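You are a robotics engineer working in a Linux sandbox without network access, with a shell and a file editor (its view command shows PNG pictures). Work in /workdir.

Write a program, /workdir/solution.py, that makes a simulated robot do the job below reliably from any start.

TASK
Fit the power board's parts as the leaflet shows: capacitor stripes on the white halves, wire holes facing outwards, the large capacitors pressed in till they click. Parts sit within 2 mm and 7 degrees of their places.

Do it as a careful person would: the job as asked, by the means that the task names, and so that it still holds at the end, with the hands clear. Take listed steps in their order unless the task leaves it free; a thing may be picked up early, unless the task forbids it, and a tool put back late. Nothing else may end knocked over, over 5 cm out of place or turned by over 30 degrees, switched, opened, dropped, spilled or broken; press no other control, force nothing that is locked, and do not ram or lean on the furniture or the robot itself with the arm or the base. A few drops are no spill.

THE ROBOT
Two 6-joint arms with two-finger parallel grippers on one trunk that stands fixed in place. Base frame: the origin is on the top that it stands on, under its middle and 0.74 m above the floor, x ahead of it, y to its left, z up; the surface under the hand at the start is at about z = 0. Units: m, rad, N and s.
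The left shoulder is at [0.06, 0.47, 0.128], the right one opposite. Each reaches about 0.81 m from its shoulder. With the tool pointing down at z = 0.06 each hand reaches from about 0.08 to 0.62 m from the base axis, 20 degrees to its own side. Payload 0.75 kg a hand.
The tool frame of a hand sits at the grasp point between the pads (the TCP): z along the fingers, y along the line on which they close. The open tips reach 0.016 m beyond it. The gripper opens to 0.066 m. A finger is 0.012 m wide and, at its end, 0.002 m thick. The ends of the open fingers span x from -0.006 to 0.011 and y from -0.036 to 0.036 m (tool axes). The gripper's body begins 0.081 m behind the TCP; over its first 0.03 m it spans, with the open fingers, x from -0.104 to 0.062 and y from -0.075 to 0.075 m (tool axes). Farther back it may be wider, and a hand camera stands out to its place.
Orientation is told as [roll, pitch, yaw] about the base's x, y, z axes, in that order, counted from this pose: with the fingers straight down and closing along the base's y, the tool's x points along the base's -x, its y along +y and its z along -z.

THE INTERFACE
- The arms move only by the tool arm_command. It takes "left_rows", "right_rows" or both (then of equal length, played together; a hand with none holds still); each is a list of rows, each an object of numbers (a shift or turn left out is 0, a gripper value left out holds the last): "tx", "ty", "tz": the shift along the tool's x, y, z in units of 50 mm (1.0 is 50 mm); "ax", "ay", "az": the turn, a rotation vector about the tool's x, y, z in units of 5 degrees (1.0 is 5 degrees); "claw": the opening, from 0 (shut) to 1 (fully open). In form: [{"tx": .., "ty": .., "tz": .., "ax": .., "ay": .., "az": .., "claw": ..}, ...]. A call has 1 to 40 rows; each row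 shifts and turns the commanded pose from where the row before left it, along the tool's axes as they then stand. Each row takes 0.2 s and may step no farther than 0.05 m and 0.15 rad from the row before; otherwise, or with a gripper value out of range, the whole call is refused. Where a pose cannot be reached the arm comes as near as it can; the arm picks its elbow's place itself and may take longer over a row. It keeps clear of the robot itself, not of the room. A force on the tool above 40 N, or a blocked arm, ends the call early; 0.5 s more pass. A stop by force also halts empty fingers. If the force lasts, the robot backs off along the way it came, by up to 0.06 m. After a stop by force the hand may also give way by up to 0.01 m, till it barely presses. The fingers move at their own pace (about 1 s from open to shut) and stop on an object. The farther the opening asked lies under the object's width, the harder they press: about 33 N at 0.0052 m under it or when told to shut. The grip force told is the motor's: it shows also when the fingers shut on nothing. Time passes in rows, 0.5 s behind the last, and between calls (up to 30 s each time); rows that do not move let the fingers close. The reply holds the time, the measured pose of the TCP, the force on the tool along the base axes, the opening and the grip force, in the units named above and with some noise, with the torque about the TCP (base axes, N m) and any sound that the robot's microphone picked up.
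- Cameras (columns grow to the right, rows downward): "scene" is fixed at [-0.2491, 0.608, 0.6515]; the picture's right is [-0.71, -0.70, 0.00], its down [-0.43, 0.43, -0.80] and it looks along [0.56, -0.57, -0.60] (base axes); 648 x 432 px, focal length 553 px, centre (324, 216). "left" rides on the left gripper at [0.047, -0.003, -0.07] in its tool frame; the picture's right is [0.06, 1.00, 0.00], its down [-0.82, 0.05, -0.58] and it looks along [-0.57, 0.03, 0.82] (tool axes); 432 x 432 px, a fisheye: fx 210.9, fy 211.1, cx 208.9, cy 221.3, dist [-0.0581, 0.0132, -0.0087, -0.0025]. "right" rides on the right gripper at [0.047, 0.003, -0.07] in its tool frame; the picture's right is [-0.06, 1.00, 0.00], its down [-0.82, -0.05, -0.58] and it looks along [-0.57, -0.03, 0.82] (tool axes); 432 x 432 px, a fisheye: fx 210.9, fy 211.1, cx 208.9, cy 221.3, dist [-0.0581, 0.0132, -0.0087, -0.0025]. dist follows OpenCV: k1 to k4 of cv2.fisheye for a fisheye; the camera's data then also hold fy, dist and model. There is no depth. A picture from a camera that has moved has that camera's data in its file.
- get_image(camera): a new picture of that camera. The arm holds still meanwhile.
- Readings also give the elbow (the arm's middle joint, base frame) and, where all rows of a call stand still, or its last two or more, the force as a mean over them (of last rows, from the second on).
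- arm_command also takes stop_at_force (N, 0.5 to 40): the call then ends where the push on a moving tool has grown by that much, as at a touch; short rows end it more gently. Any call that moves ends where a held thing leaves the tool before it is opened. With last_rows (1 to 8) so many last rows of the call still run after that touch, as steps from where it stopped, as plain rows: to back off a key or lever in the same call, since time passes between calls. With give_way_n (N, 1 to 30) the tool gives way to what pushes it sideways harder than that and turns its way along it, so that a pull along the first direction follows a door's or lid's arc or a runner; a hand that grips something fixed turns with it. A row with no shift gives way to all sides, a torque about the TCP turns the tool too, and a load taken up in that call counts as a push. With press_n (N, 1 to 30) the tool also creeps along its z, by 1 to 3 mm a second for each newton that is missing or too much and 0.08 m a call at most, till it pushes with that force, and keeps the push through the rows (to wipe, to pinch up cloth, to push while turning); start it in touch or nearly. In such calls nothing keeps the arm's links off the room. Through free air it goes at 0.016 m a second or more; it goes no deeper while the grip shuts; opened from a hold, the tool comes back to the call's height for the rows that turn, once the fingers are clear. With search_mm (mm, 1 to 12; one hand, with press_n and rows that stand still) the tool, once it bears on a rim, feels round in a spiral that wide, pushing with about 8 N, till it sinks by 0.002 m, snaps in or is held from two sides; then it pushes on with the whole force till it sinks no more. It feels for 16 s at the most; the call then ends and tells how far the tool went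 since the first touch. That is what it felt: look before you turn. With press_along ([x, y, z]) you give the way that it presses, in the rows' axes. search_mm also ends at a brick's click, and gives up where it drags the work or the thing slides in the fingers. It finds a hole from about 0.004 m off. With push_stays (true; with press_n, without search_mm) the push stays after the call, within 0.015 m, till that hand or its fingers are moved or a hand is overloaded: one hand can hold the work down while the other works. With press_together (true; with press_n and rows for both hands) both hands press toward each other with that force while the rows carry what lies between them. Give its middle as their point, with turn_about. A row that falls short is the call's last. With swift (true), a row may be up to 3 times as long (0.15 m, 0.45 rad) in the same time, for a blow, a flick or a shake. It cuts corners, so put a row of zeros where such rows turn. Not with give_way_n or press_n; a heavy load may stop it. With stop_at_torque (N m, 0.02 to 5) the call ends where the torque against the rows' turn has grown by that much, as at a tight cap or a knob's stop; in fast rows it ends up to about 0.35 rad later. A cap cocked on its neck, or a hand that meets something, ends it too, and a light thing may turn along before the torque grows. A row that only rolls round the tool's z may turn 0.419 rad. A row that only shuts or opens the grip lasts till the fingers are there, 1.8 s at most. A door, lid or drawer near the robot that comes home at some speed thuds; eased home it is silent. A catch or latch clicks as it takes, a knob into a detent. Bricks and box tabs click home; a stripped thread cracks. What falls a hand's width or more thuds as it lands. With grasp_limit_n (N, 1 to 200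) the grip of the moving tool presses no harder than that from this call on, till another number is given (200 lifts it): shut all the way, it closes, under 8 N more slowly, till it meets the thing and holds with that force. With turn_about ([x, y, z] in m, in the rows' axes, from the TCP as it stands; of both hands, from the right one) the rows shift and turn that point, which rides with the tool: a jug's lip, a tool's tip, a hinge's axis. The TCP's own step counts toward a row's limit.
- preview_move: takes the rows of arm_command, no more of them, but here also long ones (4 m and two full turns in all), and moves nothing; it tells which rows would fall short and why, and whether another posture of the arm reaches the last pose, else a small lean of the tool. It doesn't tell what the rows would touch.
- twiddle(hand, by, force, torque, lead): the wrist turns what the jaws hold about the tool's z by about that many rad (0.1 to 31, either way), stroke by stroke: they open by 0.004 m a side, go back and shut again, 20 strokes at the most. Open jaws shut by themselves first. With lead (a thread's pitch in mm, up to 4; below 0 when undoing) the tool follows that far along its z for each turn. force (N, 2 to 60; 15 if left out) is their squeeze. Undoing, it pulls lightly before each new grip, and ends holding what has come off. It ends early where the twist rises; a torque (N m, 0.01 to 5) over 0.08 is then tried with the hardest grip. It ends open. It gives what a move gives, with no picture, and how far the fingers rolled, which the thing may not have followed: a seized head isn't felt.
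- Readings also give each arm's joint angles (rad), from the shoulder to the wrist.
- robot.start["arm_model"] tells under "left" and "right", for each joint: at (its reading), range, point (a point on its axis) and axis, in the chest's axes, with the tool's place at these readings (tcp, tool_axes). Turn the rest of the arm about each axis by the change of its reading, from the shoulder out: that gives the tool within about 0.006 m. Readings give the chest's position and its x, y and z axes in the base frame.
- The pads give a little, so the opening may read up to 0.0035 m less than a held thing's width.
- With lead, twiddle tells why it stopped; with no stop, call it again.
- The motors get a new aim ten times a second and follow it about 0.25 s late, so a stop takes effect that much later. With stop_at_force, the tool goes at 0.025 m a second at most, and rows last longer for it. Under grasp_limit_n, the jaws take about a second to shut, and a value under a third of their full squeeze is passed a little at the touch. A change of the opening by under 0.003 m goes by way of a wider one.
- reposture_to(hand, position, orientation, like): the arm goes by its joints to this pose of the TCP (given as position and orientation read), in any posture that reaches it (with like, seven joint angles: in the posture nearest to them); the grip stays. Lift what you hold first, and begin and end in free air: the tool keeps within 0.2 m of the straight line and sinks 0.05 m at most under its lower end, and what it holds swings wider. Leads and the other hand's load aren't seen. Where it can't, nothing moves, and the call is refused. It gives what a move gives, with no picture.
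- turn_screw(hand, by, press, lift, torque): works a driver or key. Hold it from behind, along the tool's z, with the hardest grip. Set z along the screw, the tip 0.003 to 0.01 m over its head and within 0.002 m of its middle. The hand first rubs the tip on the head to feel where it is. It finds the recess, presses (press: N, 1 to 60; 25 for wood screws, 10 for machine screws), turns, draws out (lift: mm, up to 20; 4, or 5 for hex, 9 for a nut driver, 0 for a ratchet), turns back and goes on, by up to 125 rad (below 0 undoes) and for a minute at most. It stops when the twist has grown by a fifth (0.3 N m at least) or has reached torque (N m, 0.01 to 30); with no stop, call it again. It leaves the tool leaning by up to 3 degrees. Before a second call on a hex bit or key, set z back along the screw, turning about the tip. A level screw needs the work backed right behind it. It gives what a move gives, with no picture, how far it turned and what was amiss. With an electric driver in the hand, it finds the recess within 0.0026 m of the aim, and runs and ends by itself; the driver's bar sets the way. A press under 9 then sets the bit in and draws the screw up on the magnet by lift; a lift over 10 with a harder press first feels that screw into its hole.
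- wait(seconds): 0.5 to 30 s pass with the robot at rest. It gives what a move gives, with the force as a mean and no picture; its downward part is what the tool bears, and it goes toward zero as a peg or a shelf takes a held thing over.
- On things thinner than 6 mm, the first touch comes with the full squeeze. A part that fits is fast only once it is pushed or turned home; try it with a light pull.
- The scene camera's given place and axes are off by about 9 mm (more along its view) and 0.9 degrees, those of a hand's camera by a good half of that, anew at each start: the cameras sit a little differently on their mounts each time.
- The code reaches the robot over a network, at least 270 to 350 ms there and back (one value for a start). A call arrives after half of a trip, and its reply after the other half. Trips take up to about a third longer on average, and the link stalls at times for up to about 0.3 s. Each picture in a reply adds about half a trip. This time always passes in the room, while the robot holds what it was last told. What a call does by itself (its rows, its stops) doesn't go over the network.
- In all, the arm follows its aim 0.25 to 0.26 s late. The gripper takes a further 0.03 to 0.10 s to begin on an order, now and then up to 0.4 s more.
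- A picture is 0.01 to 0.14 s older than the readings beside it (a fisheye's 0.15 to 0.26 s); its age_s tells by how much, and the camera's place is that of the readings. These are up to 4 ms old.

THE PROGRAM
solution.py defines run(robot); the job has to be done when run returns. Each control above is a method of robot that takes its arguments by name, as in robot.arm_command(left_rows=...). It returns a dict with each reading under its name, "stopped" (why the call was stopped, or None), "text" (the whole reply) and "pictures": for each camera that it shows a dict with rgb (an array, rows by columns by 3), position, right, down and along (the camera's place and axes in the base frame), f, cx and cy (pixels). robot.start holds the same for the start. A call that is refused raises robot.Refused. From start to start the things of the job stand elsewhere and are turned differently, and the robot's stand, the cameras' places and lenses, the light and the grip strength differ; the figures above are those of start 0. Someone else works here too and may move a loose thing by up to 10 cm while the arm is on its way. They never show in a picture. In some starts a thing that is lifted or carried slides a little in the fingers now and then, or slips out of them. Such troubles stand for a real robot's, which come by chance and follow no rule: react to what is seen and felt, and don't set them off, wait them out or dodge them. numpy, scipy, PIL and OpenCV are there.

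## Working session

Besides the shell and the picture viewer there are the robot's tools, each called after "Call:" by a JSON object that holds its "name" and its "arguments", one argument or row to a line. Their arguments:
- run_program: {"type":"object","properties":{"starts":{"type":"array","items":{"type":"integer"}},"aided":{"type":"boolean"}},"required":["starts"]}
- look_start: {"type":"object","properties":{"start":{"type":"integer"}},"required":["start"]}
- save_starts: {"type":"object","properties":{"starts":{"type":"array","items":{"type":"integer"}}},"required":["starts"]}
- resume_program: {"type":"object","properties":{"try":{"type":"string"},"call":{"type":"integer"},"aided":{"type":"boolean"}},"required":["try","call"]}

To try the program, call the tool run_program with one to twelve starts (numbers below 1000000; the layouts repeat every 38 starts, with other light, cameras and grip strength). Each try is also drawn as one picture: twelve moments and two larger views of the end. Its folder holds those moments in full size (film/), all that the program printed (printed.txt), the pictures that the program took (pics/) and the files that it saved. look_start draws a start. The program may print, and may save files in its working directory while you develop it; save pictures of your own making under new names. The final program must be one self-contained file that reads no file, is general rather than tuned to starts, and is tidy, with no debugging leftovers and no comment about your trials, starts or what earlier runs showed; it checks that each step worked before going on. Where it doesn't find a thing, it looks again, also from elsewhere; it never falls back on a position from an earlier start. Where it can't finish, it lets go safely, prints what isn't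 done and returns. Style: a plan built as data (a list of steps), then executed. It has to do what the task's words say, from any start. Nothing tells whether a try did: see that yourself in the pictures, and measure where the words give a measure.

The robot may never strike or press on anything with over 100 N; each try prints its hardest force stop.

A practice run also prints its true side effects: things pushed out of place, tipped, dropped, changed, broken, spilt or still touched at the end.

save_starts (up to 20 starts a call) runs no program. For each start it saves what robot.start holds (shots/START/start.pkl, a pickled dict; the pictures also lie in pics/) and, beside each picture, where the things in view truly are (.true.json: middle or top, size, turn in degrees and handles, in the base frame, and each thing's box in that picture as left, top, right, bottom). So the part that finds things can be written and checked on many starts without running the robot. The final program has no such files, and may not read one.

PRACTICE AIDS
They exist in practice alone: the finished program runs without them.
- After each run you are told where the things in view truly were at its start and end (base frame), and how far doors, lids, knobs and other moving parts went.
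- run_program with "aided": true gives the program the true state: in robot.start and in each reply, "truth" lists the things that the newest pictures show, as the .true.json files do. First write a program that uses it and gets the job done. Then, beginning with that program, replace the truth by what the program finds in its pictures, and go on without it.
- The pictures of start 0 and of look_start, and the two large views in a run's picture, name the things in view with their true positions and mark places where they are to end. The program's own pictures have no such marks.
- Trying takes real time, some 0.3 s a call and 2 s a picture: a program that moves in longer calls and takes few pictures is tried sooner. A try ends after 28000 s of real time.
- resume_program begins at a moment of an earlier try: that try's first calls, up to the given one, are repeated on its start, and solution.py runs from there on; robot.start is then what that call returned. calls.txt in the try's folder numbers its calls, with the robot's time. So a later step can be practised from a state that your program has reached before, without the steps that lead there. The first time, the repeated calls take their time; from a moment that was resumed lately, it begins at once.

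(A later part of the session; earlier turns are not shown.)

```bash
cd /workdir; cat src/70_*.py src/72_*.py
```

```text
# ---------------------------------------------------------------- handling a part

ROLLS = np.array([-135, -45, 45, 135]) * DEG
ROLLING_HAND = column(118, (-145, -84)) + column(84, (-225, -62)) + prism(
    rectangle((-45, 45), (-45, 45), -64), rectangle((-30, 30), (-30, 30), 20))
FINGERTIPS = shift(x=0.005, z=0.016)
SHADED = 2.5


def meeting_options():
    """Costs, places and turns for two hands that meet, the best first."""
    options = [((swing / 50) ** 2 + (lean / 40) ** 2 + (tip / 25) ** 2 + ((z - 0.1) / 0.07) ** 2 + 8 * dx,
                np.array([dx, 0, z]), rz(swing * DEG) @ ry(lean * DEG) @ rx(tip * DEG))
               for swing in (0, 20, -20, 40, -40, 60, -60) for lean in (0, 22, -22, 45, -45, 90, -90, 180)
               for tip in (0, 15, -15) for z in (0.1, 0.135, 0.18, 0.25) for dx in (0, 0.04, 0.12)]
    return sorted(options, key=lambda option: option[0])


MEETINGS = meeting_options()


def same_spin(seen, before):
    """A round part's pose, turned about its own axis to lie as near as it can to an earlier one."""
    R = seen[:3, :3].T @ before[:3, :3]
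    return seen @ pose(rz(np.arctan2(R[1, 0] - R[0, 1], R[0, 0] + R[1, 1])))


class Hands(Bench):
    """Picks parts up, looks at them in the hand and passes them on."""

    def __init__(self, robot):
        super().__init__(robot)
        self.tried = []

    @staticmethod
    def where(part):
        return part.holder.here() @ part.pose if part.holder else part.pose

    def spot(self, arm, part):
        """The pose of a part right before the fingers, as this arm's camera sees it."""
        kind, before = part.kind, self.where(part)
        centre, reach = moved(before, kind.middle), 0.01 if part.holder else 0.007
        glimpse = Glimpse(self.look(arm), centre, kind.radius + 0.02, 0.1 * MM, blockers=self.solids(None, part), lenience=2)
        doubt = [0.05] * 3 + [0.004] * 3 if part.holder else [0.03, 0.03, 0.1, 0.004, 0.004, 0.0012]
        fits = Fits(kind, [glimpse], before[:3, :3], centre, doubt).shake(8, 0.05, 0.002)
        fits.scan(disc(reach, 0.001) @ glimpse.axes.T, 8).draw(3, 2).shake(4, 0.04, 0.001).draw(2, 1.5, 1.2, 1).rank(1, 1)
        if fits.share[0] < 0.25 or np.linalg.norm(fits.centre[0] - centre) > reach + 0.002 * bool(part.holder):
            raise Trouble(f"the {kind.name} does not show where it was")
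        return same_spin(fits.pose(), before) if kind.round else fits.pose()

    def close_on(self, hold, part, grasp):
        """Brings a hand's fingers round a part, guided by its camera, and shuts them."""
        arm = hold.arm
        self.travel(arm, arm.reach(self.where(part) @ grasp @ STAND_OFF), hold.opening, rest=2)
        seen = self.spot(arm, part)
        tool = seen @ grasp
        arm.move([tool @ shift(z=-0.028), tool @ shift(z=-0.004)], rest=1, stop_at_force=30)
        arm.move([tool], rest=1)
        if arm.settle(tool, within(2.5, 1.3, 1)) > 4:
            raise Trouble(f"the fingers did not get round the {part.kind.name}")
        arm.grip(0.0)
        if not -0.0045 < arm.opening - hold.grasp.width < 0.002:
            self.let_go(arm, hold.opening)
            raise Trouble(f"the fingers missed the {part.kind.name}")
        part.pose, part.holder, part.width, part.measured = inverse(arm.here()) @ seen, arm, arm.opening, False
        part.pose = shift(y=-part.centre[1]) @ part.pose

    @staticmethod
    def let_go(arm, opening):
        """Opens the fingers and draws them back."""
        arm.grip(opening)
        arm.move([arm.here() @ STAND_OFF], step=0.02, rest=1)

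    def release(self, part):
        """Leaves a held part where it is."""
        arm = part.holder
        arm.bear(0)
        part.pose, part.holder = self.where(part), None
        self.let_go(arm, part.width + 0.008)

    def pick(self, hold, part, spin):
        grasp = spin @ hold.grasp.pose
        self.tried.append(part.pose @ grasp)
        self.close_on(hold, part, grasp)
        hold.arm.move([LIFTED @ hold.arm.here()])

    def slide(self, part, view):
        """How far a part has slid in the fingers, across the sight of its hand's camera."""
        glimpse = Glimpse(view, part.centre, part.kind.radius + 0.014, MM, part.holder.here(), lenience=SHADED)
        steps = np.arange(-8, 8.1, 0.25)[:, None] * MM * unit(np.cross(glimpse.axes[:, 2], AXES[1]))
        fits = Fits(part.kind, [glimpse], [part.pose[:3, :3]] * len(steps), part.centre + steps, 1.0).rank(1.2, 1)
        return np.linalg.norm(fits.centre[0] - part.centre) if fits.share[0] > 0.1 else np.inf

    def meeting(self, giver, relative, fit):
        """Postures for both arms in which the taker's tool has this pose in the giver's, and which fit accepts."""
        taker, a, b = self.other(giver), UP, relative[:3, 2]
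        across = unit(a - b)
        down = unit(a + b + 1e-3 * np.cross(across, AXES[0] + AXES[1] / 3))
        own = np.stack([np.cross(across, down), across, down], 1)
        ideal = np.diag([-giver.sign, giver.sign, -1.0]) @ own.T
        ground = np.array([max(self.board[0, 3] - 0.125, 0.1), 0, 0])
        scenery, best = self.scenery(), (np.inf, None)
        for cost, place, turned in MEETINGS:
            if cost >= best[0]:
                break
            tool = pose(turned @ ideal, ground + place)
            mine = giver.joints(tool)
            theirs = None if mine is None else taker.reach(tool @ relative)
            if theirs is not None:
                cost += strain(theirs) + fit(mine, theirs, scenery)
                best = min(best, (cost, (mine, theirs)), key=lambda option: option[0])
        if not np.isfinite(best[0]):
            raise Trouble("the hands find no place to meet")
        return best[1]

    def inspect(self, part):
        """Measures how a part sits in the fingers, from the other camera's views of it as the wrist rolls."""
        giver, kind = part.holder, part.kind
        taker = self.other(giver)
        R = ry((140, 115, 150)[part.troubles % 3] * DEG)
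        relative = pose(R, UP * part.centre[2] - R @ (SIGHT * 0.12 + taker.mount[:3, 3]))

        def fit(mine, theirs, scenery):
            if np.any(mine[:5] < EASY_LOW[:5]) or np.any(mine[:5] > EASY_HIGH[:5]):
                return np.inf
            rolling = ROLLING_HAND + part.solids()
            room = min(clearance(giver, mine, rolling, scenery), clearance(taker, theirs, hand(FULL_OPENING), scenery))
            return strain(np.r_[mine[:5], 0]) if room > 0.012 else np.inf

        mine, theirs = self.meeting(giver, relative, fit)
        rolls = (ROLLS + (0, 25, -25)[part.troubles % 3] * DEG)[::1 if giver.at[5] < 0 else -1]
        self.travel(giver, np.r_[mine[:5], rolls[0]], rest=2)
        self.travel(taker, theirs, FULL_OPENING, rest=2)
        glimpses = [Glimpse(self.look(giver), part.centre, kind.radius + 0.02, 0.15 * MM, giver.here(), lenience=2)]
        for roll in rolls:
            if roll != rolls[0]:
                giver.follow(giver.joint_line(giver.at, np.r_[giver.at[:5], roll]), rest=2)
            glimpses.append(Glimpse(self.look(taker), part.centre, kind.radius + 0.022, 0.15 * MM, giver.here(), True, lenience=2))
        fits = fit_held(kind, glimpses, part.pose)
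        if fits.share[0] < 0.2:
            raise Trouble(f"the {kind.name} does not show in the fingers")
        part.pose, part.measured = fits.pose(), True

    def hand_over(self, hold, part, spin):
        giver, taker, grasp = part.holder, hold.arm, spin @ hold.grasp.pose
        relative = part.pose @ grasp

        def fit(mine, theirs, scenery):
            tool = giver.tool(mine)
            back, away = taker.reach(tool @ relative @ STAND_OFF), giver.reach(tool @ STAND_OFF)
            if back is None or away is None or giver.reach(tool) is None:
                return np.inf
            carried = self.carried(giver), hand(hold.opening)
            room = min(clearance(giver, mine, carried[0], scenery), clearance(taker, theirs, carried[1], scenery),
                       clearance(giver, away, carried[0], scenery), clearance(taker, back, carried[1], scenery))
            return strain(mine) if room > 0.012 else np.inf

        self.travel(giver, self.meeting(giver, relative, fit)[0], rest=1)
        if self.slide(part, self.look(giver)) > 0.002:
            self.inspect(part)
            return
        self.close_on(hold, part, grasp)
        part.passes += 1
        self.let_go(giver, giver.opening + 0.01)

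    def put_down(self, part):
        """Lays a held part on a free place of the table."""
        arm, options = part.holder, []
        load, things = self.carried(arm, part.width + 0.008), self.scenery()[1:] + arm.base
        for x, y in itertools.product(np.arange(0.1, 0.45, 0.05), np.arange(0.05, 0.45, 0.05) * SIDE[arm.side]):
            room = column(20, (0, 30)).at(shift(x, y)).gap(things)
            for tilt, R in LOOKS if room > 0.01 else ():
                depth, own = (-solids.at(pose(R)).bounds[0][:, 2].min() for solids in (load, part.solids()))
                options.append((tilt / 45 + (depth - own) / 0.003 - room / 0.02, pose(R, (x, y, depth + 0.0015))))
        for _, tool in sorted(options, key=lambda option: option[0]):
            postures = [arm.reach(M) for M in (LIFTED @ tool, tool, tool @ STAND_OFF)]
            if all(q is not None and clearance(arm, q, load, things) > 0.008 for q in postures):
                self.travel(arm, postures[0])
                arm.move([tool], rest=1, free=False)
                self.release(part)
                return
        raise Trouble(f"no free place for the {part.kind.name}")

    def poking(self, part, points):
        """An arm, and its tool's poses that bring the shut fingertips to these points at a part, or None."""
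        scenery, options = self.scenery(part), []
        for arm, (tilt, R) in itertools.product(self.arms, LOOKS):
            tools = [pose(R, point) @ inverse(FINGERTIPS) for point in points]
            postures = [arm.reach(M) for M in [LIFTED @ tools[0]] + tools]
            if all(q is not None for q in postures):
                cost = tilt / 15 + strain(postures[1]) + 0.1 * effort(arm.at, postures[0])
                options.append((cost, arm, tools, postures))
        for _, arm, tools, postures in sorted(options, key=lambda option: option[0]):
            if all(clearance(arm, q, hand(0.0), scenery) > 0.002 for q in postures):
                return arm, tools
        return None

    def shove(self, part):
        """Pushes a part that can't be grasped where it lies to where it has more room."""
        things, solids = self.scenery(part)[1:] + together(arm.base for arm in self.arms), part.solids()
        inward = unit((self.nearest_arm(part.centre).shoulder + (0.2, 0, 0) - part.centre) * [1, 1, 0])

        def promise(way):
            return min(solids.at(shift(*way * 0.035 + UP * 0.003)).gap(things), 0.02) + 0.004 * way @ inward

        for way in sorted(ROUND[::2, :, 0], key=promise, reverse=True):
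            behind = ((part.centre - solids.corners) @ way).max() + 0.012
            start = (part.centre - way * behind) * [1, 1, 0] + UP * (max(part.foot, 0) + 0.005)
            plan = self.poking(part, [start, start + way * 0.04])
            if plan:
                arm, tools = plan
                self.travel(arm, arm.reach(LIFTED @ tools[0]), 0.0)
                arm.move(tools + [shift(*-way * 0.008) @ LIFTED @ tools[1]], step=0.006, stop_at_force=25)
                part.pose = shift(*way * 0.032) @ part.pose
                return
        raise Trouble(f"there is no way to get at the {part.kind.name}")


# ---------------------------------------------------------------- parts that stick in a block

# Rounds of rocking. Each stroke: its side, how far the part has risen (mm), and the push that holds the block (N).
PRY = [(1, 0, 12), (-1, 0, 12), (0, 3, 6)]
WIGGLE = [(1, 2, 0), (-1, 3, 0), (1, 4.5, 0), (-1, 6, 0), (0, 7, 0)]
ROCKING = [PRY, WIGGLE, PRY + WIGGLE]


def rocked(grasp, angle, rise):
    """The tool's pose in a part's first frame, when it has tipped that part onto an edge under one finger."""
    axis = np.cross(UP, grasp.pose[:3, 1])
    return shift(z=rise + grasp.width / 2 * abs(np.sin(angle))) @ pose(turn(axis * angle)) @ grasp.pose


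class Puller(Hands):
    """Gets parts out of a block that would come up with them."""

    def block_under(self, part):
        """The block on which a part stands upright, or None."""
        blocks = (self.blocks[i:i + 1] for i in range(len(self.blocks.corners)))
        stands = part.pose[2, 2] > 0.85 and part.foot > 0.003
        return next((block for block in blocks if stands and block.gap(speck(part.pose[:3, 3])) < 0.006), None)

    def swing(self, route, hold, side):
        """How far a hold can tip a part to one side."""
        for angle in np.array([34, 28, 22, 16]) * DEG:
            postures = [hold.arm.reach(route.rest @ rocked(hold.grasp, side * angle * share, 0.001)) for share in (1, 0.5)]
            if all(q is not None and abs(q - postures[0]).max() < 1 and
                   clearance(hold.arm, q, hand(hold.grasp.width), route.fixed + route.others) > 0.001 for q in postures):
                return angle
        return 0.0

    def rocking_hold(self, route, block):
        """The best deep hold for rocking a part along its pins and along the block, with its swing to each side."""
        kind, options = route.part.kind, []
        height = max(kind.shoulder - 0.019, min(kind.shoulder - 0.003, 0.012))
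        pins, middle = moved(inverse(route.spin), kind.pins), route.rest[:3, 3] * [1, 1, 0] + UP * 0.006
        for arm, spin, lean, flip in itertools.product(self.arms, range(0, 180, 30 if kind.round else 90),
                                                       (0, 15, -15, 30, -30), (1, -1)):
            hold = route.picking(arm, make_grasp(kind, spin, lean, flip, height, 0.0))
            if hold:
                across = hold.grasp.pose[:3, 1]
                way = unit(route.rest[:3, :3] @ across * [1, 1, 0])
                span = 1 - sum(min(block.first_hit(middle - way * side / 2, way[None] * side)[0], 0.5) for side in (1, -1))
                swings = {side: self.swing(route, hold, side) for side in (1, -1)}
                cost = (hold.cost + 2 * max(0.0, 1 - span / 0.16) - 0.5 * np.ptp(pins @ across) / np.ptp(pins, axis=0).max()
                        - 3 * sum(swings.values()))
                options.append((cost, hold, swings))
        return min(options, key=lambda option: option[0])[1:] if options else (None, None)

    def comes_free(self, part, tool):
        """Lifts a part a little, and tells from two pictures whether its block stays down."""
        arm, patterns, sights = part.holder, [], []
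        plane = shift(*(tool @ part.pose)[:2, 3], BLOCK_TOP)
        for height in (0.008, 0.019):
            arm.move([shift(z=height) @ tool], step=0.004, free=False, rest=2)
            blockers = self.solids() + part.solids().at(arm.here())
            rgb, seen = self.look(arm).flat(plane, (80, 80), 1.0, blockers)
            patterns.append(tints(140 * rgb, np.full(3, 140.0)))
            sights.append(seen)
        pink = cv2.dilate(np.maximum(*(likeness(tint, "pink", 1.5) for tint in patterns)), np.ones((7, 7))) > 0.5
        seen = sights[0] * sights[1]
        before, after = (np.stack([detail(tint[..., 0], seen), 3 * detail(tint[..., 1], seen)]) * pink for tint in patterns)
        return agreement(before, after) > 0.7

    def pull_out(self, part, block):
        """Takes a part off a block. If its pins stick, it is rocked till they come out."""
        route = Route(self, part)
        hold, swings = self.rocking_hold(route, block)
        if not hold:
            raise Trouble(f"there is no room to rock the {part.kind.name}")
        arm, grasp = hold.arm, hold.grasp
        rounds = ROCKING if part.foot < BLOCK_TOP - 0.002 else [[]] + ROCKING
        self.tried.append(route.rest @ grasp.pose)
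        self.close_on(hold, part, route.spin @ grasp.pose)
        tool = arm.here()
        frame, free = tool @ inverse(grasp.pose), False
        try:
            for strokes in rounds:
                now = np.zeros(2)
                for side, rise, push in strokes:
                    then = np.array([side * swings.get(side, 0), rise * MM])
                    steps = np.linspace(now, then, 2 + int(abs(then - now)[0] / (6 * DEG)))[1:]
                    arm.move([frame @ rocked(grasp, *step) for step in steps], free=False, push=push, rest=1)
                    now = then
                free = self.comes_free(part, tool)
                if free:
                    break
                arm.move([shift(z=0.002) @ tool], step=0.004, free=False)
        finally:
            if not free:
                self.release(part)
        if not free:
            raise Trouble(f"the {part.kind.name} sticks in its block")
        arm.move([LIFTED @ tool])
        self.inspect(part)
```

```bash
cd /workdir; cat src/75_*.py src/80_*.py; cat dev/rec.py dev/hooks.py dev/j1.py dev/lib.py dev/mk.sh dev/ed.py
```

```text
# ---------------------------------------------------------------- fitting a part to the board

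PIN_DEPTH = PIN_LENGTH * MM
PIN_TIPS = shift(z=-PIN_DEPTH)
CLICKING = "large capacitor"


@dataclass(eq=False)
class Place:
    """A place of the leaflet, the part that is in it, and whether that was seen to sit well."""
    name: str
    x: float
    y: float
    degrees: float
    part: Part = None
    clicked: bool = False
    done: bool = False

    def __str__(self):
        return f"the {self.name} at ({self.x}, {self.y}) mm of the board"

    def poses(self, board):
        """The poses in which a part is right here."""
        return [board @ place_pose(self.x, self.y, self.degrees + angle) for angle in KINDS[self.name].turns]


class HoleSearch:
    """Where the holes may lie beside the aim, after the pins have missed them at some points."""

    STEP = 0.25 * MM
    GRID = np.stack(np.meshgrid(*[np.arange(-20, 21) * STEP] * 2), -1)

    def __init__(self):
        squared = (self.GRID ** 2).sum(-1)
        self.odds = np.exp(-squared / (2 * (0.7 * MM) ** 2)) + 0.04 * np.exp(-squared / (2 * (1.8 * MM) ** 2))

    def missed(self, point):
        self.odds *= 1 - 0.9 / (1 + (np.linalg.norm(self.GRID - point, axis=-1) / MM) ** 8)

    def best(self):
        return self.GRID.reshape(-1, 2)[cv2.GaussianBlur(self.odds, (0, 0), 0.9 * MM / self.STEP).argmax()]


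class Fitter(Puller):
    """Puts held parts into the board and sees to it that they sit well."""

    def peck(self, part, aim):
        """Sets a part's pins down lightly on a point of the board. Tells where their tips end up."""
        arm, tips = part.holder, part.pose @ PIN_TIPS
        arm.move([shift(z=0.005) @ aim @ inverse(tips)], rest=1)
        arm.settle(aim, within(1.3, 0.45, 0.45), tips, loose=(1,), tries=3)
        arm.sink(tips, aim[2, 3] - PIN_DEPTH)
        return (arm.here() @ tips)[:3, 3]

    def press(self, arm, tip, place):
        """Presses a part home: lightly, or ever harder till it clicks. A stop by force ends that."""
        with suppress(Trouble):
            for force in (10, 16, 21, 25) if place.name == CLICKING else (8,):
                if force < 12 or not arm.clicked:
                    arm.bear(force, tip)
        place.clicked |= arm.clicked

    def insert(self, part, place, goal):
        """Finds the holes with a held part's pins, presses it home and lets go."""
        arm, local, search = part.holder, inverse(self.board) @ goal, HoleSearch()
        arm.clicked = place.clicked = False
        for count in range(12):
            if count % 3 == 0:
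                above = shift(z=0.014) if count else LIFTED
                if count:
                    arm.move([above @ goal @ inverse(part.pose)], rest=1)
                else:
                    self.travel(arm, arm.reach(above @ goal @ inverse(part.pose)), rest=2)
                view = self.look(arm)
                self.track_board(view)
                goal = self.board @ local
                if self.slide(part, view) > 0.0011:
                    part.measured = False
                    arm.move([LIFTED @ goal @ inverse(part.pose)])
                    return
            tips = moved(inverse(goal), self.peck(part, goal @ shift(*search.best())))
            if tips[2] < -0.0025:
                break
            search.missed(tips[:2])
        else:
            self.board_in_doubt = True
            raise Trouble(f"the pins of the {place.name} did not find their holes")
        self.press(arm, part.pose, place)
        place.part, part.fitted = part, True
        self.release(part)

    def seating(self, place, views):
        """Where a fitted part is seen to be, in its place's frame, or None if it does not show there."""
        part, kind = place.part, place.part.kind
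        goal = min(place.poses(self.board), key=lambda goal: apart(goal, part.pose)[1])
        centre, neighbours = moved(goal, kind.middle), self.solids(None, part)
        glimpses = [Glimpse(view, centre, kind.radius + 0.016, 0.3 * MM, blockers=neighbours, lenience=SHADED) for view in views]
        fits = Fits(kind, glimpses, [goal[:3, :3]] * 4, centre + np.arange(4)[:, None] * 0.002 * UP, [0.08, 0.08, 0.05, 0.0015, 0.0015, 0.003])
        fits.vary(HALF_TURNS[:2]).shake(3, 0.06, 0.001)
        fits.bonus = 30.0 * (np.einsum("hij,ij->h", fits.R, goal[:3, :3]) > 2)
        fits.draw(3, 2, 1.5, 1.2, 1).rank(1, 1)
        if fits.share[0] < 0.25:
            return None
        return min((inverse(right) @ fits.pose() for right in place.poses(self.board)), key=lambda M: apart(M, np.eye(4))[1])

    def press_home(self, place, seen):
        """Presses on a fitted part's top with shut fingers."""
        part = place.part
        top = (place.poses(self.board)[0] @ shift(z=seen[2, 3] + part.kind.size[2]))[:3, 3]
        plan = self.poking(part, [top + UP * 0.003])
        if plan:
            arm, (tool,) = plan
            self.travel(arm, arm.reach(LIFTED @ tool), 0.0)
            arm.move([tool], rest=1)
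            arm.settle(tool, within(3, 1, 1.5))
            arm.clicked = False
            arm.sink(FINGERTIPS, top[2] - seen[2, 3] - 0.003)
            self.press(arm, FINGERTIPS, place)
            arm.move([LIFTED @ tool])

    def confirm(self, place, views=()):
        """Looks whether a part sits well. It is pressed if it stands high, and counts as loose again if it is astray."""
        views, point = list(views), moved(place.poses(self.board)[0], place.part.kind.middle)
        for pressed in (False, True):
            for count in (2, 4):
                for _ in range(count - len(views)):
                    views += filter(None, [self.look_at(self.nearest_arm(point), point, 0.13, views)])
                seen = self.seating(place, views)
                if seen is not None and sits_well(seen, 1.35 if pressed else 1):
                    break
            if seen is not None and sits_well(seen, 1.35 if pressed else 1) and (pressed or place.clicked or place.name != CLICKING):
                place.done, place.part.pose = True, min(place.poses(self.board), key=lambda goal: apart(goal, place.part.pose)[1])
                return
            if pressed or seen is None or np.hypot(*seen[:2, 3]) > 0.003 or apart(seen, np.eye(4))[1] > 20 * DEG:
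                break
            self.press_home(place, seen)
            views = []
        place.part.fitted, place.part, place.done = False, None, False
        self.board_in_doubt = True
        raise Trouble(f"{place} does not sit well")


def sits_well(seen, slack):
    distance, angle = apart(seen, np.eye(4))
    return distance < slack * 0.0014 and angle < slack * 5 * DEG


# ---------------------------------------------------------------- the job

class Job(Fitter):
    """The steps of the plan, and what to do when one of them fails."""

    def __init__(self, robot):
        super().__init__(robot)
        self.places = [Place(*entry) for entry in LEAFLET]

    def advance(self, place):
        """Makes the next move that brings a part to a place."""
        part = self.held(*self.arms)
        if part and (part.kind.name != place.name or part.troubles > 3):
            return self.put_down(part)
        if self.board_in_doubt:
            return self.find_board()
        if place.part:
            return self.confirm(place)
        part = part or self.locate(place.name, sum(other.name == place.name and not other.part for other in self.places))
        if part.loose and (block := self.block_under(part)):
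            return self.pull_out(part, block)
        route = Route(self, part, place.poses(self.board))
        holds = route.find()
        if part.loose:
            holds = holds or route.starts()
            return self.pick(holds[0], part, route.spin) if holds else self.shove(part)
        if not part.measured and (len(holds) < 2 or part.troubles):
            return self.inspect(part)
        if len(holds) > 1:
            return self.hand_over(holds[1], part, route.spin)
        if not holds:
            return self.put_down(part)
        return self.insert(part, place, route.placing(part.holder, holds[0].grasp)[1])

    def fit(self, place):
        for _ in range(16):
            if place.done:
                return
            self.advance(place)
        raise Trouble(f"no headway with {place}")

    def review(self):
        """Looks over the whole board from several sides, and again at any part that does not seem to sit well."""
        views = []
        for x in (-0.06, 0.0, 0.06):
            point, pair = moved(self.board, (x, 0, 0.015)), []
            for _ in range(2):
                pair += filter(None, [self.look_at(self.nearest_arm(point), point, 0.16, pair)])
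            views += pair
        self.track_board(views[-1])
        for place in self.places:
            if place.part:
                seen = self.seating(place, best_views(views, place.part.centre, 4))
                place.done = seen is not None and sits_well(seen, 1)

    def draw_back(self):
        """Frees both hands and takes them out of the way."""
        if part := self.held(*self.arms):
            self.put_down(part)
        for arm in self.arms:
            self.park(arm)

    def recover(self):
        """Gets the hands clear after a trouble, and looks for a part that has slipped out."""
        part, lost = self.held(*self.arms), False
        if part:
            part.troubles, part.measured = part.troubles + 1, False
            lost = part.holder.opening < part.width - 0.004
        if lost:
            part.pose, part.holder = self.where(part), None
            part.pose = shift(z=-part.foot) @ part.pose
        for arm in sorted(self.arms, key=lambda arm: bool(self.held(arm))):
            if clearance(arm, arm.at, self.carried(arm), self.scenery() + self.body(self.other(arm))) < 0.012:
                with suppress(Trouble):
                    if self.held(arm):
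                        arm.move([LIFTED @ arm.here()])
                    else:
                        self.let_go(arm, arm.opening + 0.006)
        for arm in self.arms:
            self.park(arm)
        if lost:
            self.search(part.kind.name, part.centre)

    def attempt(self, step):
        """Does a step, again and again if it fails. Tells whether it was done."""
        for _ in range(step.tries):
            try:
                step.action(*step.arguments)
                return True
            except (Trouble, self.robot.Refused) as trouble:
                print(f"{step.title}: {trouble}")
                with suppress(Trouble, self.robot.Refused):
                    self.recover()
        return False


@dataclass
class Step:
    """A step of the plan. Without one that is vital, those after it make no sense."""
    title: str
    action: Callable
    arguments: tuple = ()
    tries: int = 3
    vital: bool = False


def make_plan(job):
    return [
        Step("find the board and calibrate the arms", job.calibrate, vital=True),
        Step("find the parts", job.survey, vital=True),
        *(Step(f"fit {place}", job.fit, (place,), tries=8) for place in job.places),
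        Step("look over the board", job.review),
        *(Step(f"make sure of {place}", job.fit, (place,), tries=4) for place in job.places),
    ]


def run(robot):
    job = Job(robot)
    try:
        for step in make_plan(job):
            if not job.attempt(step) and step.vital:
                break
    finally:
        job.attempt(Step("draw the hands back", job.draw_back))
        undone = [str(place) for place in job.places if not place.done]
        print("Not done: " + "; ".join(undone) if undone else "All parts are fitted.")

import pickle as _pickle
class Recorder:
    def __init__(s, robot): s._r = robot; s.start = robot.start; s.Refused = robot.Refused; s.log = []; s.last = robot.start; s.tag = None; s.extra = {}
    def __getattr__(s, name):
        def call(**k):
            rep = getattr(s._r, name)(**k); s.last = {**s.last, **rep}
            s.log.append(dict(kind='pic' if name == 'get_image' else name, args=k, rep=rep, cam=k.get('camera'), tag=s.tag)); return rep
        return call
    def dump(s): _pickle.dump(dict(start=s.start, log=s.log, extra=s.extra), open('log.pkl', 'wb'))
np.set_printoptions(legacy="1.25",precision=3, suppress=True, linewidth=200)
def run(robot):
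    r = Recorder(robot)
    try: main(r)
    finally: r.dump()

def sounds(rep): return [l for l in rep['text'].split('\n') if not l.startswith(('left', 'right', 'chest', 'clock', 'stopped in'))]
def keep(r, what, obj):
    r.extra.setdefault('kept', []).append((what, len(r.log), obj))
def pack(fits):
    return dict(kind=fits.kind.name, R=fits.R, centre=fits.centre, strayed=fits.strayed, firmness=fits.firmness, score=fits.score, share=fits.share, glimpses=[g.args for g in fits.glimpses])
_ginit = Glimpse.__init__
def _ginit2(self, view, centre, radius, slide, frame=np.eye(4), swayed=False, blockers=Solids()):
    _ginit(self, view, centre, radius, slide, frame, swayed, blockers); B = view.blockers + blockers
    self.args = (getattr(view, 'call', None), view.pose, (B.corners.astype(np.float32), B.normals.astype(np.float32)), centre, radius, slide, frame, swayed)
Glimpse.__init__ = _ginit2
_look = Arm.look
def _look2(self):
    v = _look(self); v.call = len(self.robot.log); self.robot.log[-1]['pose'] = v.pose; return v
Arm.look = _look2
def true_of(r, name, near):
    for e in r.log[::-1]:
        if e['kind'] == 'pic':
            ts = [t for t in e['rep'].get('truth', []) if t['name'] == name]
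            return min(ts, key=lambda t: np.linalg.norm(np.array(t['centre']) - near), default=None)
def clock(r): return '%4.0f' % r.last.get('clock', 0)
def desc(h): G = h.grasp.pose; return '%s(%.0f,%.0f,h%.0f)' % (h.arm.side[0], np.arccos(np.clip(-G[2, 2], -1, 1)) / DEG, np.arctan2(G[1, 1], G[0, 1]) / DEG % 180, moved(G, PAD)[2] / MM)

def stage(self, what, part, goal):
    r = self.robot; a = part.holder; e = to_twist(inverse(goal) @ self.where(part) @ PIN_TIPS); s = ''
    if what == 'hover':
        v = self.look(a); cam, info, n = register_board(v, inverse(self.board) @ v.pose, 0.003)
        B = v.pose @ inverse(cam); s = 'board %d %s' % (n, (to_twist(inverse(goal) @ B @ inverse(self.board) @ goal) / np.repeat([DEG, MM], 3)).round(1))
    print(clock(r), '   ', what, (e[:3] / DEG).round(1), (e[3:] / MM + [0, 0, 6]).round(1), s, *(sounds(a.reply) if what in ('pushed', 'searched', 'pressed') else []), 'F%.0f' % a.reply[a.side + '_contact_force'][2])
Fitter.stage = stage
def main(r):
    c = Fitter(r); c.calibrate(); c.survey(); print(clock(r), 'survey', len(c.parts), 'cpu %.0f' % time.process_time())
    r.extra['errors'] = {a.side: a.errors for a in c.arms}; r.extra['board'] = c.board
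    for i, (name, *place) in enumerate(LEAFLET):
        goal = c.board @ place_pose(*place); goals = [goal] + [goal @ pose(rz(np.pi))] * (name in ('film capacitor', 'choke', 'buzzer')); part = None
        try:
            part = c.locate(name, sum(n == name for n, *_ in LEAFLET[i:]))
            if part.pose[2, 2] > 0.95 and c.blocks.gap(speck(part.centre)) < 0: print('wedged', name); part.place = 1; continue
            for _ in range(5):
                route = Route(c, part, goals); ch = route.find()
                if not ch: raise Trouble('no route')
                if part.holder is None:
                    print(clock(r), name, part.centre.round(3), 't%.0f' % (np.arccos(part.pose[2, 2]) / DEG), '%.2f' % part.certainty, *map(desc, ch))
                    c.pick(ch[0], part, route.spin @ ch[0].grasp.pose)
                elif len(ch) > 1: c.hand_over(ch[1], part, route.spin @ ch[1].grasp.pose)
                else: c.insert(part, route.placing(ch[0].arm, ch[0].grasp)[1]); break
                keep(r, 'spot', pack(c.last)); f = c.last; before = part.pose; c.inspect(part); keep(r, 'held', pack(c.last)); e = to_twist(part.pose @ shift(*part.kind.middle) @ inverse(before @ shift(*part.kind.middle)))
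                print(clock(r), '    spot %.2f' % f.share[0], (f.strayed[0, 3:6] / MM).round(1), 'held %.2f' % c.last.share[0], c.last.score[:2].round(), (e[:3] / DEG).round(), ((part.centre - moved(before, part.kind.middle)) / MM).round(1), 'sway', (c.last.strayed[0, 6:9] / MM).round(1))
            a = c.nearest_arm(goal[:3, 3]); r.tag = 'after'; c.look(a); t = true_of(r, name, goal[:3, 3]); r.tag = None
            if t: print('      true', ((np.array(t['centre']) - moved(goal, [0, 0, (KINDS[name].size[2] - 0.006) / 2])) / MM).round(), t['yaw'], t['tilt'])
        except Trouble as e:
            print(clock(r), 'TROUBLE', name, e)
            if hasattr(c, 'last'): keep(r, 'trouble', pack(c.last))
            for a in c.arms:
                if part and part.holder is a: a.grip(0.066); c.parts.remove(part)
    print('cpu %.0f' % time.process_time())
import glob as _g, os as _o
_o.environ.setdefault('OPENBLAS_NUM_THREADS','1')
for _f in sorted(_g.glob('/workdir/src/*.py')): exec(compile(open(_f).read(),_f,'exec'))
import sys,glob,json,pickle
sys.path.insert(0,'/workdir/tmp')
from mont import mont
from tr import truth
np.set_printoptions(precision=3,suppress=True,linewidth=200)
def save(name,im,k=1):
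    if k!=1: im=cv2.resize(im,None,fx=k,fy=k,interpolation=cv2.INTER_CUBIC)
    cv2.imwrite('/workdir/tmp/'+name+'.png',np.ascontiguousarray(im[...,::-1] if im.ndim==3 else im))
def load_old(run):
    L=pickle.load(open(f'/workdir/runs/{run}/log.pkl','rb')); out=[]; last=L['start']
    K={h:Kinematics(h,L['start']) for h in SIDE}
    for e in L['log']:
        if e['kind']=='pic':
            v=View(e['rep']['pictures'][e['cam']]); v.read=last; v.tag=e.get('tag'); v.truth=e['rep'].get('truth'); out.append(v); v.name=e['cam']
            if e['cam'] in K:
                v.arm=K[e['cam']]; v.joints=v.arm.nominal_joints(v.told@inverse(v.arm.told_mount)); v.opening=last[e['cam']+'_grip_width']
        else: last=e['rep']
    return L,K,out
def load(run):
    L=pickle.load(open(f'/workdir/runs/{run}/log.pkl','rb')); out=[]; last=L['start']
    K={h:Kinematics(h,L['start']) for h in SIDE}
    for h in K:
        if 'errors' in L['extra']: K[h].set_errors(L['extra']['errors'][h])
    for i,e in enumerate(L['log']):
        if e['kind']=='pic':
            v=View(e['rep']['pictures'][e['cam']]); v.read=last; v.tag=e.get('tag'); v.truth=e['rep'].get('truth'); out.append(v); v.name=e['cam']; v.call=i+1; v.hands=e.get('hands')
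            if e['cam'] in K:
                v.arm=K[e['cam']]; v.joints=v.arm.nominal_joints(v.told@inverse(v.arm.told_mount)); v.opening=last[e['cam']+'_grip_width']; v.pose=v.arm.camera(v.joints)
        else: last=e['rep']
    return L,K,out
def gam(im,g=0.6): return np.clip((im/255.)**g*255,0,255).astype(np.uint8)
def crop(v,c,half=0.035,n=300,camera=None):
    M=v.pose if camera is None else camera
    c=np.array(c,float); z=unit(c-M[:3,3]); x=unit(M[:3,0]-z*(z@M[:3,0])); y=np.cross(z,x)
    a,b=np.meshgrid(*[np.linspace(-half,half,n)]*2)
    uv=v.pixels(c+a[...,None]*x+b[...,None]*y,M).astype(np.float32)
    return cv2.remap(v.rgb,uv[...,0],uv[...,1],cv2.INTER_CUBIC)
def sheet(ims,cols,k=1): mont([np.ascontiguousarray(i[...,::-1]) for i in ims],k,cols)
def blockers_of(v):
    return fingers(round(v.opening,3)).at(v.arm.tool(v.joints)) if v.arm is not None else Solids()
def overlay(fits,n,i=0,k=3,plain=False):
    g=fits.glimpses[n]
    im=cv2.resize(gam(g.rgb),None,fx=k,fy=k,interpolation=cv2.INTER_CUBIC)
    if plain: return im
    import copy; f=copy.copy(fits); f.keep([i])
    _,R,eyes=f.stance(n); P,D,Ln,sorts,seen=f.kind.model.outline(eyes)
    X=(P-eyes[:,None])@R.transpose(0,2,1); uv,free=g.project(X)
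    for p,s,t in zip(uv[0],(seen&free)[0],sorts[0]):
        if s: cv2.circle(im,tuple(int(x) for x in ((p+0.5)*k-0.5)*16),int(6*k),[(0,255,0),(255,0,0),(255,255,0),(0,255,255)][t],-1,cv2.LINE_AA,4)
    return im
def close_sets(runs=(7,11,21,22,23,25,4,36)):
    for run in runs:
        L,K,V=load(f'016_start{run}'); T={}
        for v in V:
            for t in v.truth or []: T[(t['name'],tuple(t['centre']))]=t
        for t in L['start']['truth']: T[(t['name'],tuple(t['centre']))]=t
        for tag in dict.fromkeys(v.tag for v in V if isinstance(v.tag,tuple)):
            yield run,T[tag],[v for v in V if v.tag==tag],[v for v in V if v.tag in('survey','cal')]
def explain(f,i=0):
    import copy; f=copy.copy(f); f.keep([i]); s='prior %.0f'%-(f.firmness*f.strayed**2).sum()
    for n,g in enumerate(f.glimpses):
        h,_,uv,nr,lk,l,sort=g.edge_points(*f.stance(n)); _,d,w=g.pair(uv,nr,lk); fo=w*np.exp(-d**2)
        h,uv,c,a=g.surface_points(*f.stance(n)); x,y=np.rint(uv).astype(int).T
        s+=' |'+''.join(' %s %.0f/%.0f'%('FCMP'[j],(fo*l)[sort==j].sum(),l[sort==j].sum()) for j in range(4))+' col %.0f/%.0f'%((a*g.matches[c,y,x]).sum(),(a*TELLING[c]).sum())
    print('%.0f'%f.score[0],s,(f.strayed[0,9:]/MM).round(1))
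def blockers_of(v):
    if v.arm is None: return Solids()
    B=(fingers(round(v.opening,3))+PALM[[0,2,3]]).at(v.arm.tool(v.joints))
    for h,(M,o,q) in (v.hands or {}).items():
        if h!=v.name: B=B+together(v.others[h].bodies(q,hand(round(o,3))))
    return B+POST+together(k.base for k in v.others.values())+v.arm.bodies(v.joints,Solids())[1]
_load=load
def load(run):
    L,K,V=_load(run)
    for v in V: v.others=K; v.blockers=blockers_of(v)
    return L,K,V
def kept(run):
    L,K,V=load(run); by={v.call:v for v in V}; out=[]
    for what,call,p in L['extra'].get('kept',[]):
        if not isinstance(p,dict) or 'glimpses' not in p: continue
        def make(p=p):
            G=[]
            for c,P,B,centre,radius,slide,frame,swayed in p['glimpses']:
                v=by[c]; v.pose=P; v.blockers=Solids(*B); G.append(Glimpse(v,centre,radius,slide,frame,swayed)); G[-1].view=v
            f=Fits(KINDS[p['kind']],G,p['R'],p['centre'],[1]*6); f.strayed,f.firmness,f.score,f.share=p['strayed'],p['firmness'],p['score'],p['share']; return f
        out.append((what,by[p['glimpses'][0][0]].read['clock'],p['kind'],make))
    return L,K,V,out
def fit(im,n=260): return cv2.resize(im,(n,n),interpolation=cv2.INTER_AREA)
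#!/bin/bash
cd /workdir/dev; cat ../src/*.py rec.py hooks.py "$@" > ../solution.py; python -c "import ast;ast.parse(open('/workdir/solution.py').read())"; date
def edit(p, *pairs):
    p='/workdir/'+p; s=open(p).read()
    for a,b in pairs:
        assert s.count(a)==1,(p,a[:80],s.count(a)); s=s.replace(a,b)
    open(p,'w').write(s)
def between(p, a, b, new):
    p='/workdir/'+p; s=open(p).read(); assert s.count(a)==1,(a,s.count(a)); i=s.index(a); j=s.index(b,i) if b else len(s)
    open(p,'w').write(s[:i]+new+s[j:])
```

```bash
cd /workdir; ls runs | tail -20; ls runs/018_start25 runs/018_start25/film; du -sh runs; df -h . | tail -1; cat runs/018_start25/printed.txt | tail -30; cat tmp/tr.py; cat src/45_models.py | head -120
```

```text
016_start22
016_start23
016_start25
016_start36
016_start4
016_start7
017_start21
017_start25
018_start21
018_start25
019_start1
019_start2
019_start3
019_start4
019_start5
019_start6
020_start1
020_start2
020_start3
021_start0
runs/018_start25:
calls.txt
film
film.png
log.pkl
pics
printed.txt
solution.py

runs/018_start25/film:
00_0s.png
01_38s.png
02_113s.png
03_161s.png
04_265s.png
05_428s.png
06_601s.png
07_912s.png
08_1069s.png
09_1252s.png
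10_1559s.png
11_1777s.png
1.6G	runs
/dev/vda        252G  3.1G   79G   4% /
1386     pushed [ 0.4 -0.4 -0.1] [0.6 0.2 4.1]  F9
1404     searched [ 0.5 -0.9 -1.3] [0.6 0.2 3. ]  F7
1407     pressed [ 0.8 -1.5 -1.4] [2.  0.1 2.3]  F9
      true [ 3. -1.  0.] -91.0 0
1419 heat sink [ 0.4   -0.247  0.017] t44 0.41 r(0,0,h23)
1469     spot 0.39 [-0.  -0.   0.2] held 0.40 [2370. 2099.] [-0.  0.  0.] [ 0.8 -0.1  0.2] sway [0.2 0.4 1. ]
1480     hover [ 0.   0.1 -0.2] [1.7 1.3 8.6] board 11 [ 0.6  0.2  0.1 -0.3  0.1 -0.1] F2
1484     settled [ 0.4  0.1 -0. ] [-0.   0.1  8.9]  F-1
1487     pushed [1.  0.9 0.1] [-0.4  0.4  0.6]  F5
1490     pressed [1.5 1.5 0.2] [-1.6  2.1 -0.9]  F10
      true [ 3. -1.  0.] -90.0 0
1503 large capacitor [0.083 0.206 0.011] t90 0.64 l(90,0,h5) r(0,90,h15)
1546     spot 0.70 [ 1.1 -0.1  0.3] held 0.61 [2235. 1758.] [ 9. -0.  0.] [ 0.6 -1.1  0. ] sway [-0.2 -0.5 -0.3]
1588     spot 0.45 [-1.5  0.6 -0.7] held 0.44 [1555. 1204.] [-0. -2.  0.] [-0.4 -0.5 -1.3] sway [-0.2  0.  -0.4]
1600     hover [-0.7  0.1 -0. ] [ 0.5 -1.7  8.5] board 7 [ 2.5 -4.1 -0.3 -0.1 -0.6  5.7] F2
1607     settled [-0.4  0.4 -0.4] [-0.5  0.2  8.6]  F-2
1610     pushed [ 0.1  1.6 -0.3] [-3.2  1.5  5.8]  F8
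1618     searched [ 0.3  1.9 -0.4] [-0.4  0.1  0. ]  F8
1621     pressed [ 0.7  2.6 -0.3] [-1.6  0.3 -0.5]  F8
      true [ 3. -1.  0.] -90.0 0
1638 large capacitor [ 0.123 -0.052  0.011] t91 0.64 r(75,0,h5) l(0,90,h25)
1682     spot 0.60 [-1.   0.7  0.1] held 0.50 [2024. 1767.] [-2.  0.  1.] [-0.7  0.3 -0.3] sway [0.  1.4 0.3]
1734     spot 0.59 [-0.1  0.2 -0.1] held 0.61 [1860. 1484.] [-0. -0. -2.] [ 0.9  0.  -0.9] sway [-0.2 -0.1  0. ]
1748     hover [-0.2  0.8  0.3] [-4.3 -0.8  5.7] board 0 [ 0.  0. -0. -0.  0.  0.] F2
1755     settled [-0.6  0.2  0.1] [-1.6  0.1  5.9]  F4
1758     pushed [-0.5 -0.3 -0.9] [-0.1  1.2  5.5]  F9
1771     searched [-1.1  0.3 -5. ] [-0.2  1.1 -0.7]  F8
1774     pressed [-0.7 -0.3 -5.4] [ 0.6  0.9 -1.4]  F12
      true [ 3. -2.  1.] -90.0 1
cpu 145
import json,glob,sys,pickle
def truth(s):
    out={}
    for c in ('scene','right','left'):
        for t in json.load(open(f'/workdir/shots/{s}/pics/000_{c}.true.json'))['things']:
            out[(t['name'],tuple(t['centre']))]=t
    return list(out.values())
if __name__=='__main__':
  for s in range(38):
    d=pickle.load(open(f'/workdir/shots/{s}/start.pkl','rb'))
    T=truth(s)
    f=lambda v:' '.join('%.2f'%x for x in v)
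    print(s,'L',f(d['left_position']),'R',f(d['right_position']),[ (t['name'][:6],*t['centre'][:2],t['yaw']) for t in T if 'block' in t['name'] or 'holder' in t['name'] or 'leaf' in t['name']], 'cam',f(d['pictures']['scene']['position']),d['chest position'])


# ---------------------------------------------------------------- what the parts look like

PIN_LENGTH = 6.0
AXES = np.eye(3)
ROUND = np.array([rz(a) for a in np.arange(24) * 15 * DEG])
CUBE = np.array([R for R in (AXES[list(order)] * signs for order in itertools.permutations(range(3))
                             for signs in itertools.product((1, -1), repeat=3)) if np.linalg.det(R) > 0])
FOLD, CONTOUR, MARK, PIN = range(4)

# Each colour beside the table's grey: mean and scatter of log brightness, log red/green and
# log blue/green, and how much it tells when it is found.
COLOURS = {
    "yellow": ((0.0, 0.14, -0.8), (0.6, 0.12, 0.35), 1.0),
    "sky": ((-0.25, -0.42, 0.22), (0.55, 0.22, 0.12), 1.0),
    "blue": ((-0.45, -0.35, 0.42), (0.55, 0.24, 0.2), 1.0),
    "purple": ((-0.45, 0.38, 0.68), (0.55, 0.25, 0.35), 1.0),
    "copper": ((-0.9, 0.58, -0.55), (0.65, 0.28, 0.33), 1.0),
    "black": ((-1.6, 0.04, 0.0), (0.72, 0.2, 0.14), 0.7),
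    "cream": ((0.3, 0.035, -0.075), (0.6, 0.07, 0.06), 0.3),
    "label": ((0.4, 0.02, -0.01), (0.35, 0.1, 0.1), 0.3),
    "pale": ((0.1, 0.02, -0.02), (0.45, 0.12, 0.12), 0.4),
    "silver": ((-0.1, 0.0, 0.0), (0.5, 0.1, 0.1), 0.4),
    "bright": ((0.55, 0.03, -0.06), (0.26, 0.08, 0.08), 0.0),
    "pink": ((0.15, 0.23, 0.0), (0.5, 0.075, 0.07), 0.0),
    "steel blue": ((0.05, -0.14, 0.12), (0.5, 0.055, 0.06), 0.0),
    "socket": ((-0.4, -0.03, 0.02), (1.1, 0.17, 0.11), 1.0),
}


def spread_over(low, high, spacing):
    """The middles of about equal pieces of a span."""
    count = max(1, round((high - low) / spacing))
    return low + (np.arange(count) + 0.5) * (high - low) / count


class Model:
    """A thing's edges and coloured surfaces, put together in mm from boxes, drums, marks and pins."""

    def __init__(self, spacing=3.0):
        self.spacing = spacing
        self.boxes, self.drums, self.lines, self.spots = [], [], [], []

    def line(self, points, directions, lengths, normals, sort):
        """Adds edge points between faces with these two normals."""
        rows = np.zeros((len(points), 14))
        rows[:, :3], rows[:, 3:6], rows[:, 6:9], rows[:, 9:12] = points, directions, *normals
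        rows[:, 12], rows[:, 13] = lengths, sort
        self.lines.append(rows)

    def edge(self, start, end, normals, sort=MARK):
        start, end = np.array(start, float), np.array(end, float)
        length = np.linalg.norm(end - start)
        shares = spread_over(0, length, self.spacing / (1 + (sort == PIN))) / length
        self.line(start + shares[:, None] * (end - start), unit(end - start), length / len(shares), normals, sort)

    def circle(self, radius, z, facing, x=0.0, rim=False):
        angles = spread_over(0, 2 * np.pi, min(self.spacing / radius, 0.8))
        out = np.c_[np.cos(angles), np.sin(angles), 0 * angles]
        normals = facing * UP, out if rim else facing * UP
        self.line(out * radius + (x, 0, z), np.cross(UP, out), 2 * np.pi * radius / len(out), normals, FOLD if rim else MARK)

    def surface(self, points, normals, area, colour):
        self.spots += [[*p, *n, area / len(points), colour] for p, n in zip(*np.broadcast_arrays(points, normals))]

    def paint(self, covered, colour):
        for spot in self.spots:
            if covered(np.array(spot[:3]), np.array(spot[3:6])):
                spot[7] = colour

    def box(self, x, y, z, colour):
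        spans = np.array([x, y, z], float)
        self.boxes.append(spans)
        for a, b, c in ((0, 1, 2), (1, 2, 0), (2, 0, 1)):
            for i, j in itertools.product((0, 1), repeat=2):
                corner = AXES[a] * spans[a, i] + AXES[b] * spans[b, j]
                self.edge(*(corner + AXES[c] * end for end in spans[c]), (AXES[a] * (2 * i - 1), AXES[b] * (2 * j - 1)), FOLD)
            grid = [AXES[b] * u + AXES[c] * v for u in spread_over(*spans[b], self.spacing)
                    for v in spread_over(*spans[c], self.spacing)]
            for i in (0, 1):
                area = np.ptp(spans[b]) * np.ptp(spans[c])
                self.surface(np.array(grid) + AXES[a] * spans[a, i], AXES[a] * (2 * i - 1), area, colour)
        return self

    def drum(self, radius, z, colour):
        self.drums.append((radius, *z))
        out = ROUND[:, :, 0]
        for height in spread_over(*z, self.spacing):
            self.surface(out * radius + UP * height, out, 2 * np.pi * radius * np.ptp(z) / len(spread_over(*z, self.spacing)), colour)
        for height, facing in zip(z, (-1, 1)):
            self.circle(radius, height, facing, rim=True)
            self.surface(UP[None] * height, UP * facing, np.pi * 1.5 ** 2, colour)
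            for r in spread_over(1.5, radius, self.spacing):
                self.surface(out[::1 if r > 5 else 3] * r + UP * height, UP * facing, 2 * np.pi * r * self.spacing, colour)
        return self

    def patch(self, x, y, z, facing, colour):
        """A rectangular mark on a face: one of the three spans is a single number."""
        spans = np.array([np.broadcast_to(span, 2) for span in (x, y, z)], float)
        a = np.argmin(np.ptp(spans, axis=1))
        b, c, normal = (a + 1) % 3, (a + 2) % 3, AXES[a] * facing
        corners = [AXES[a] * spans[a, 0] + AXES[b] * spans[b, i] + AXES[c] * spans[c, j]
                   for i, j in ((0, 0), (1, 0), (1, 1), (0, 1))]
        for start, end in zip(corners, corners[1:] + corners[:1]):
            self.edge(start, end, (normal, normal))
        self.paint(lambda p, n: n @ normal > 0.9 and np.all((p > spans[:, 0] - 0.6) & (p < spans[:, 1] + 0.6)), None)
        grid = [AXES[a] * spans[a, 0] + AXES[b] * u + AXES[c] * v
                for u in spread_over(*spans[b], self.spacing) for v in spread_over(*spans[c], self.spacing)]
        self.surface(np.array(grid), normal, np.ptp(spans[b]) * np.ptp(spans[c]), colour)
        return self

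    def dot(self, radius, z, colour, x=0.0):
        """A round mark on a top face."""
        self.circle(radius, z, 1, x)
        self.paint(lambda p, n: n[2] > 0.9 and np.linalg.norm(p - (x, 0, z)) < radius + 0.4, colour)
        return self

    def stripe(self, radii, z, degrees, colour):
        """A stripe up a drum's +x side and over its shoulder."""
```

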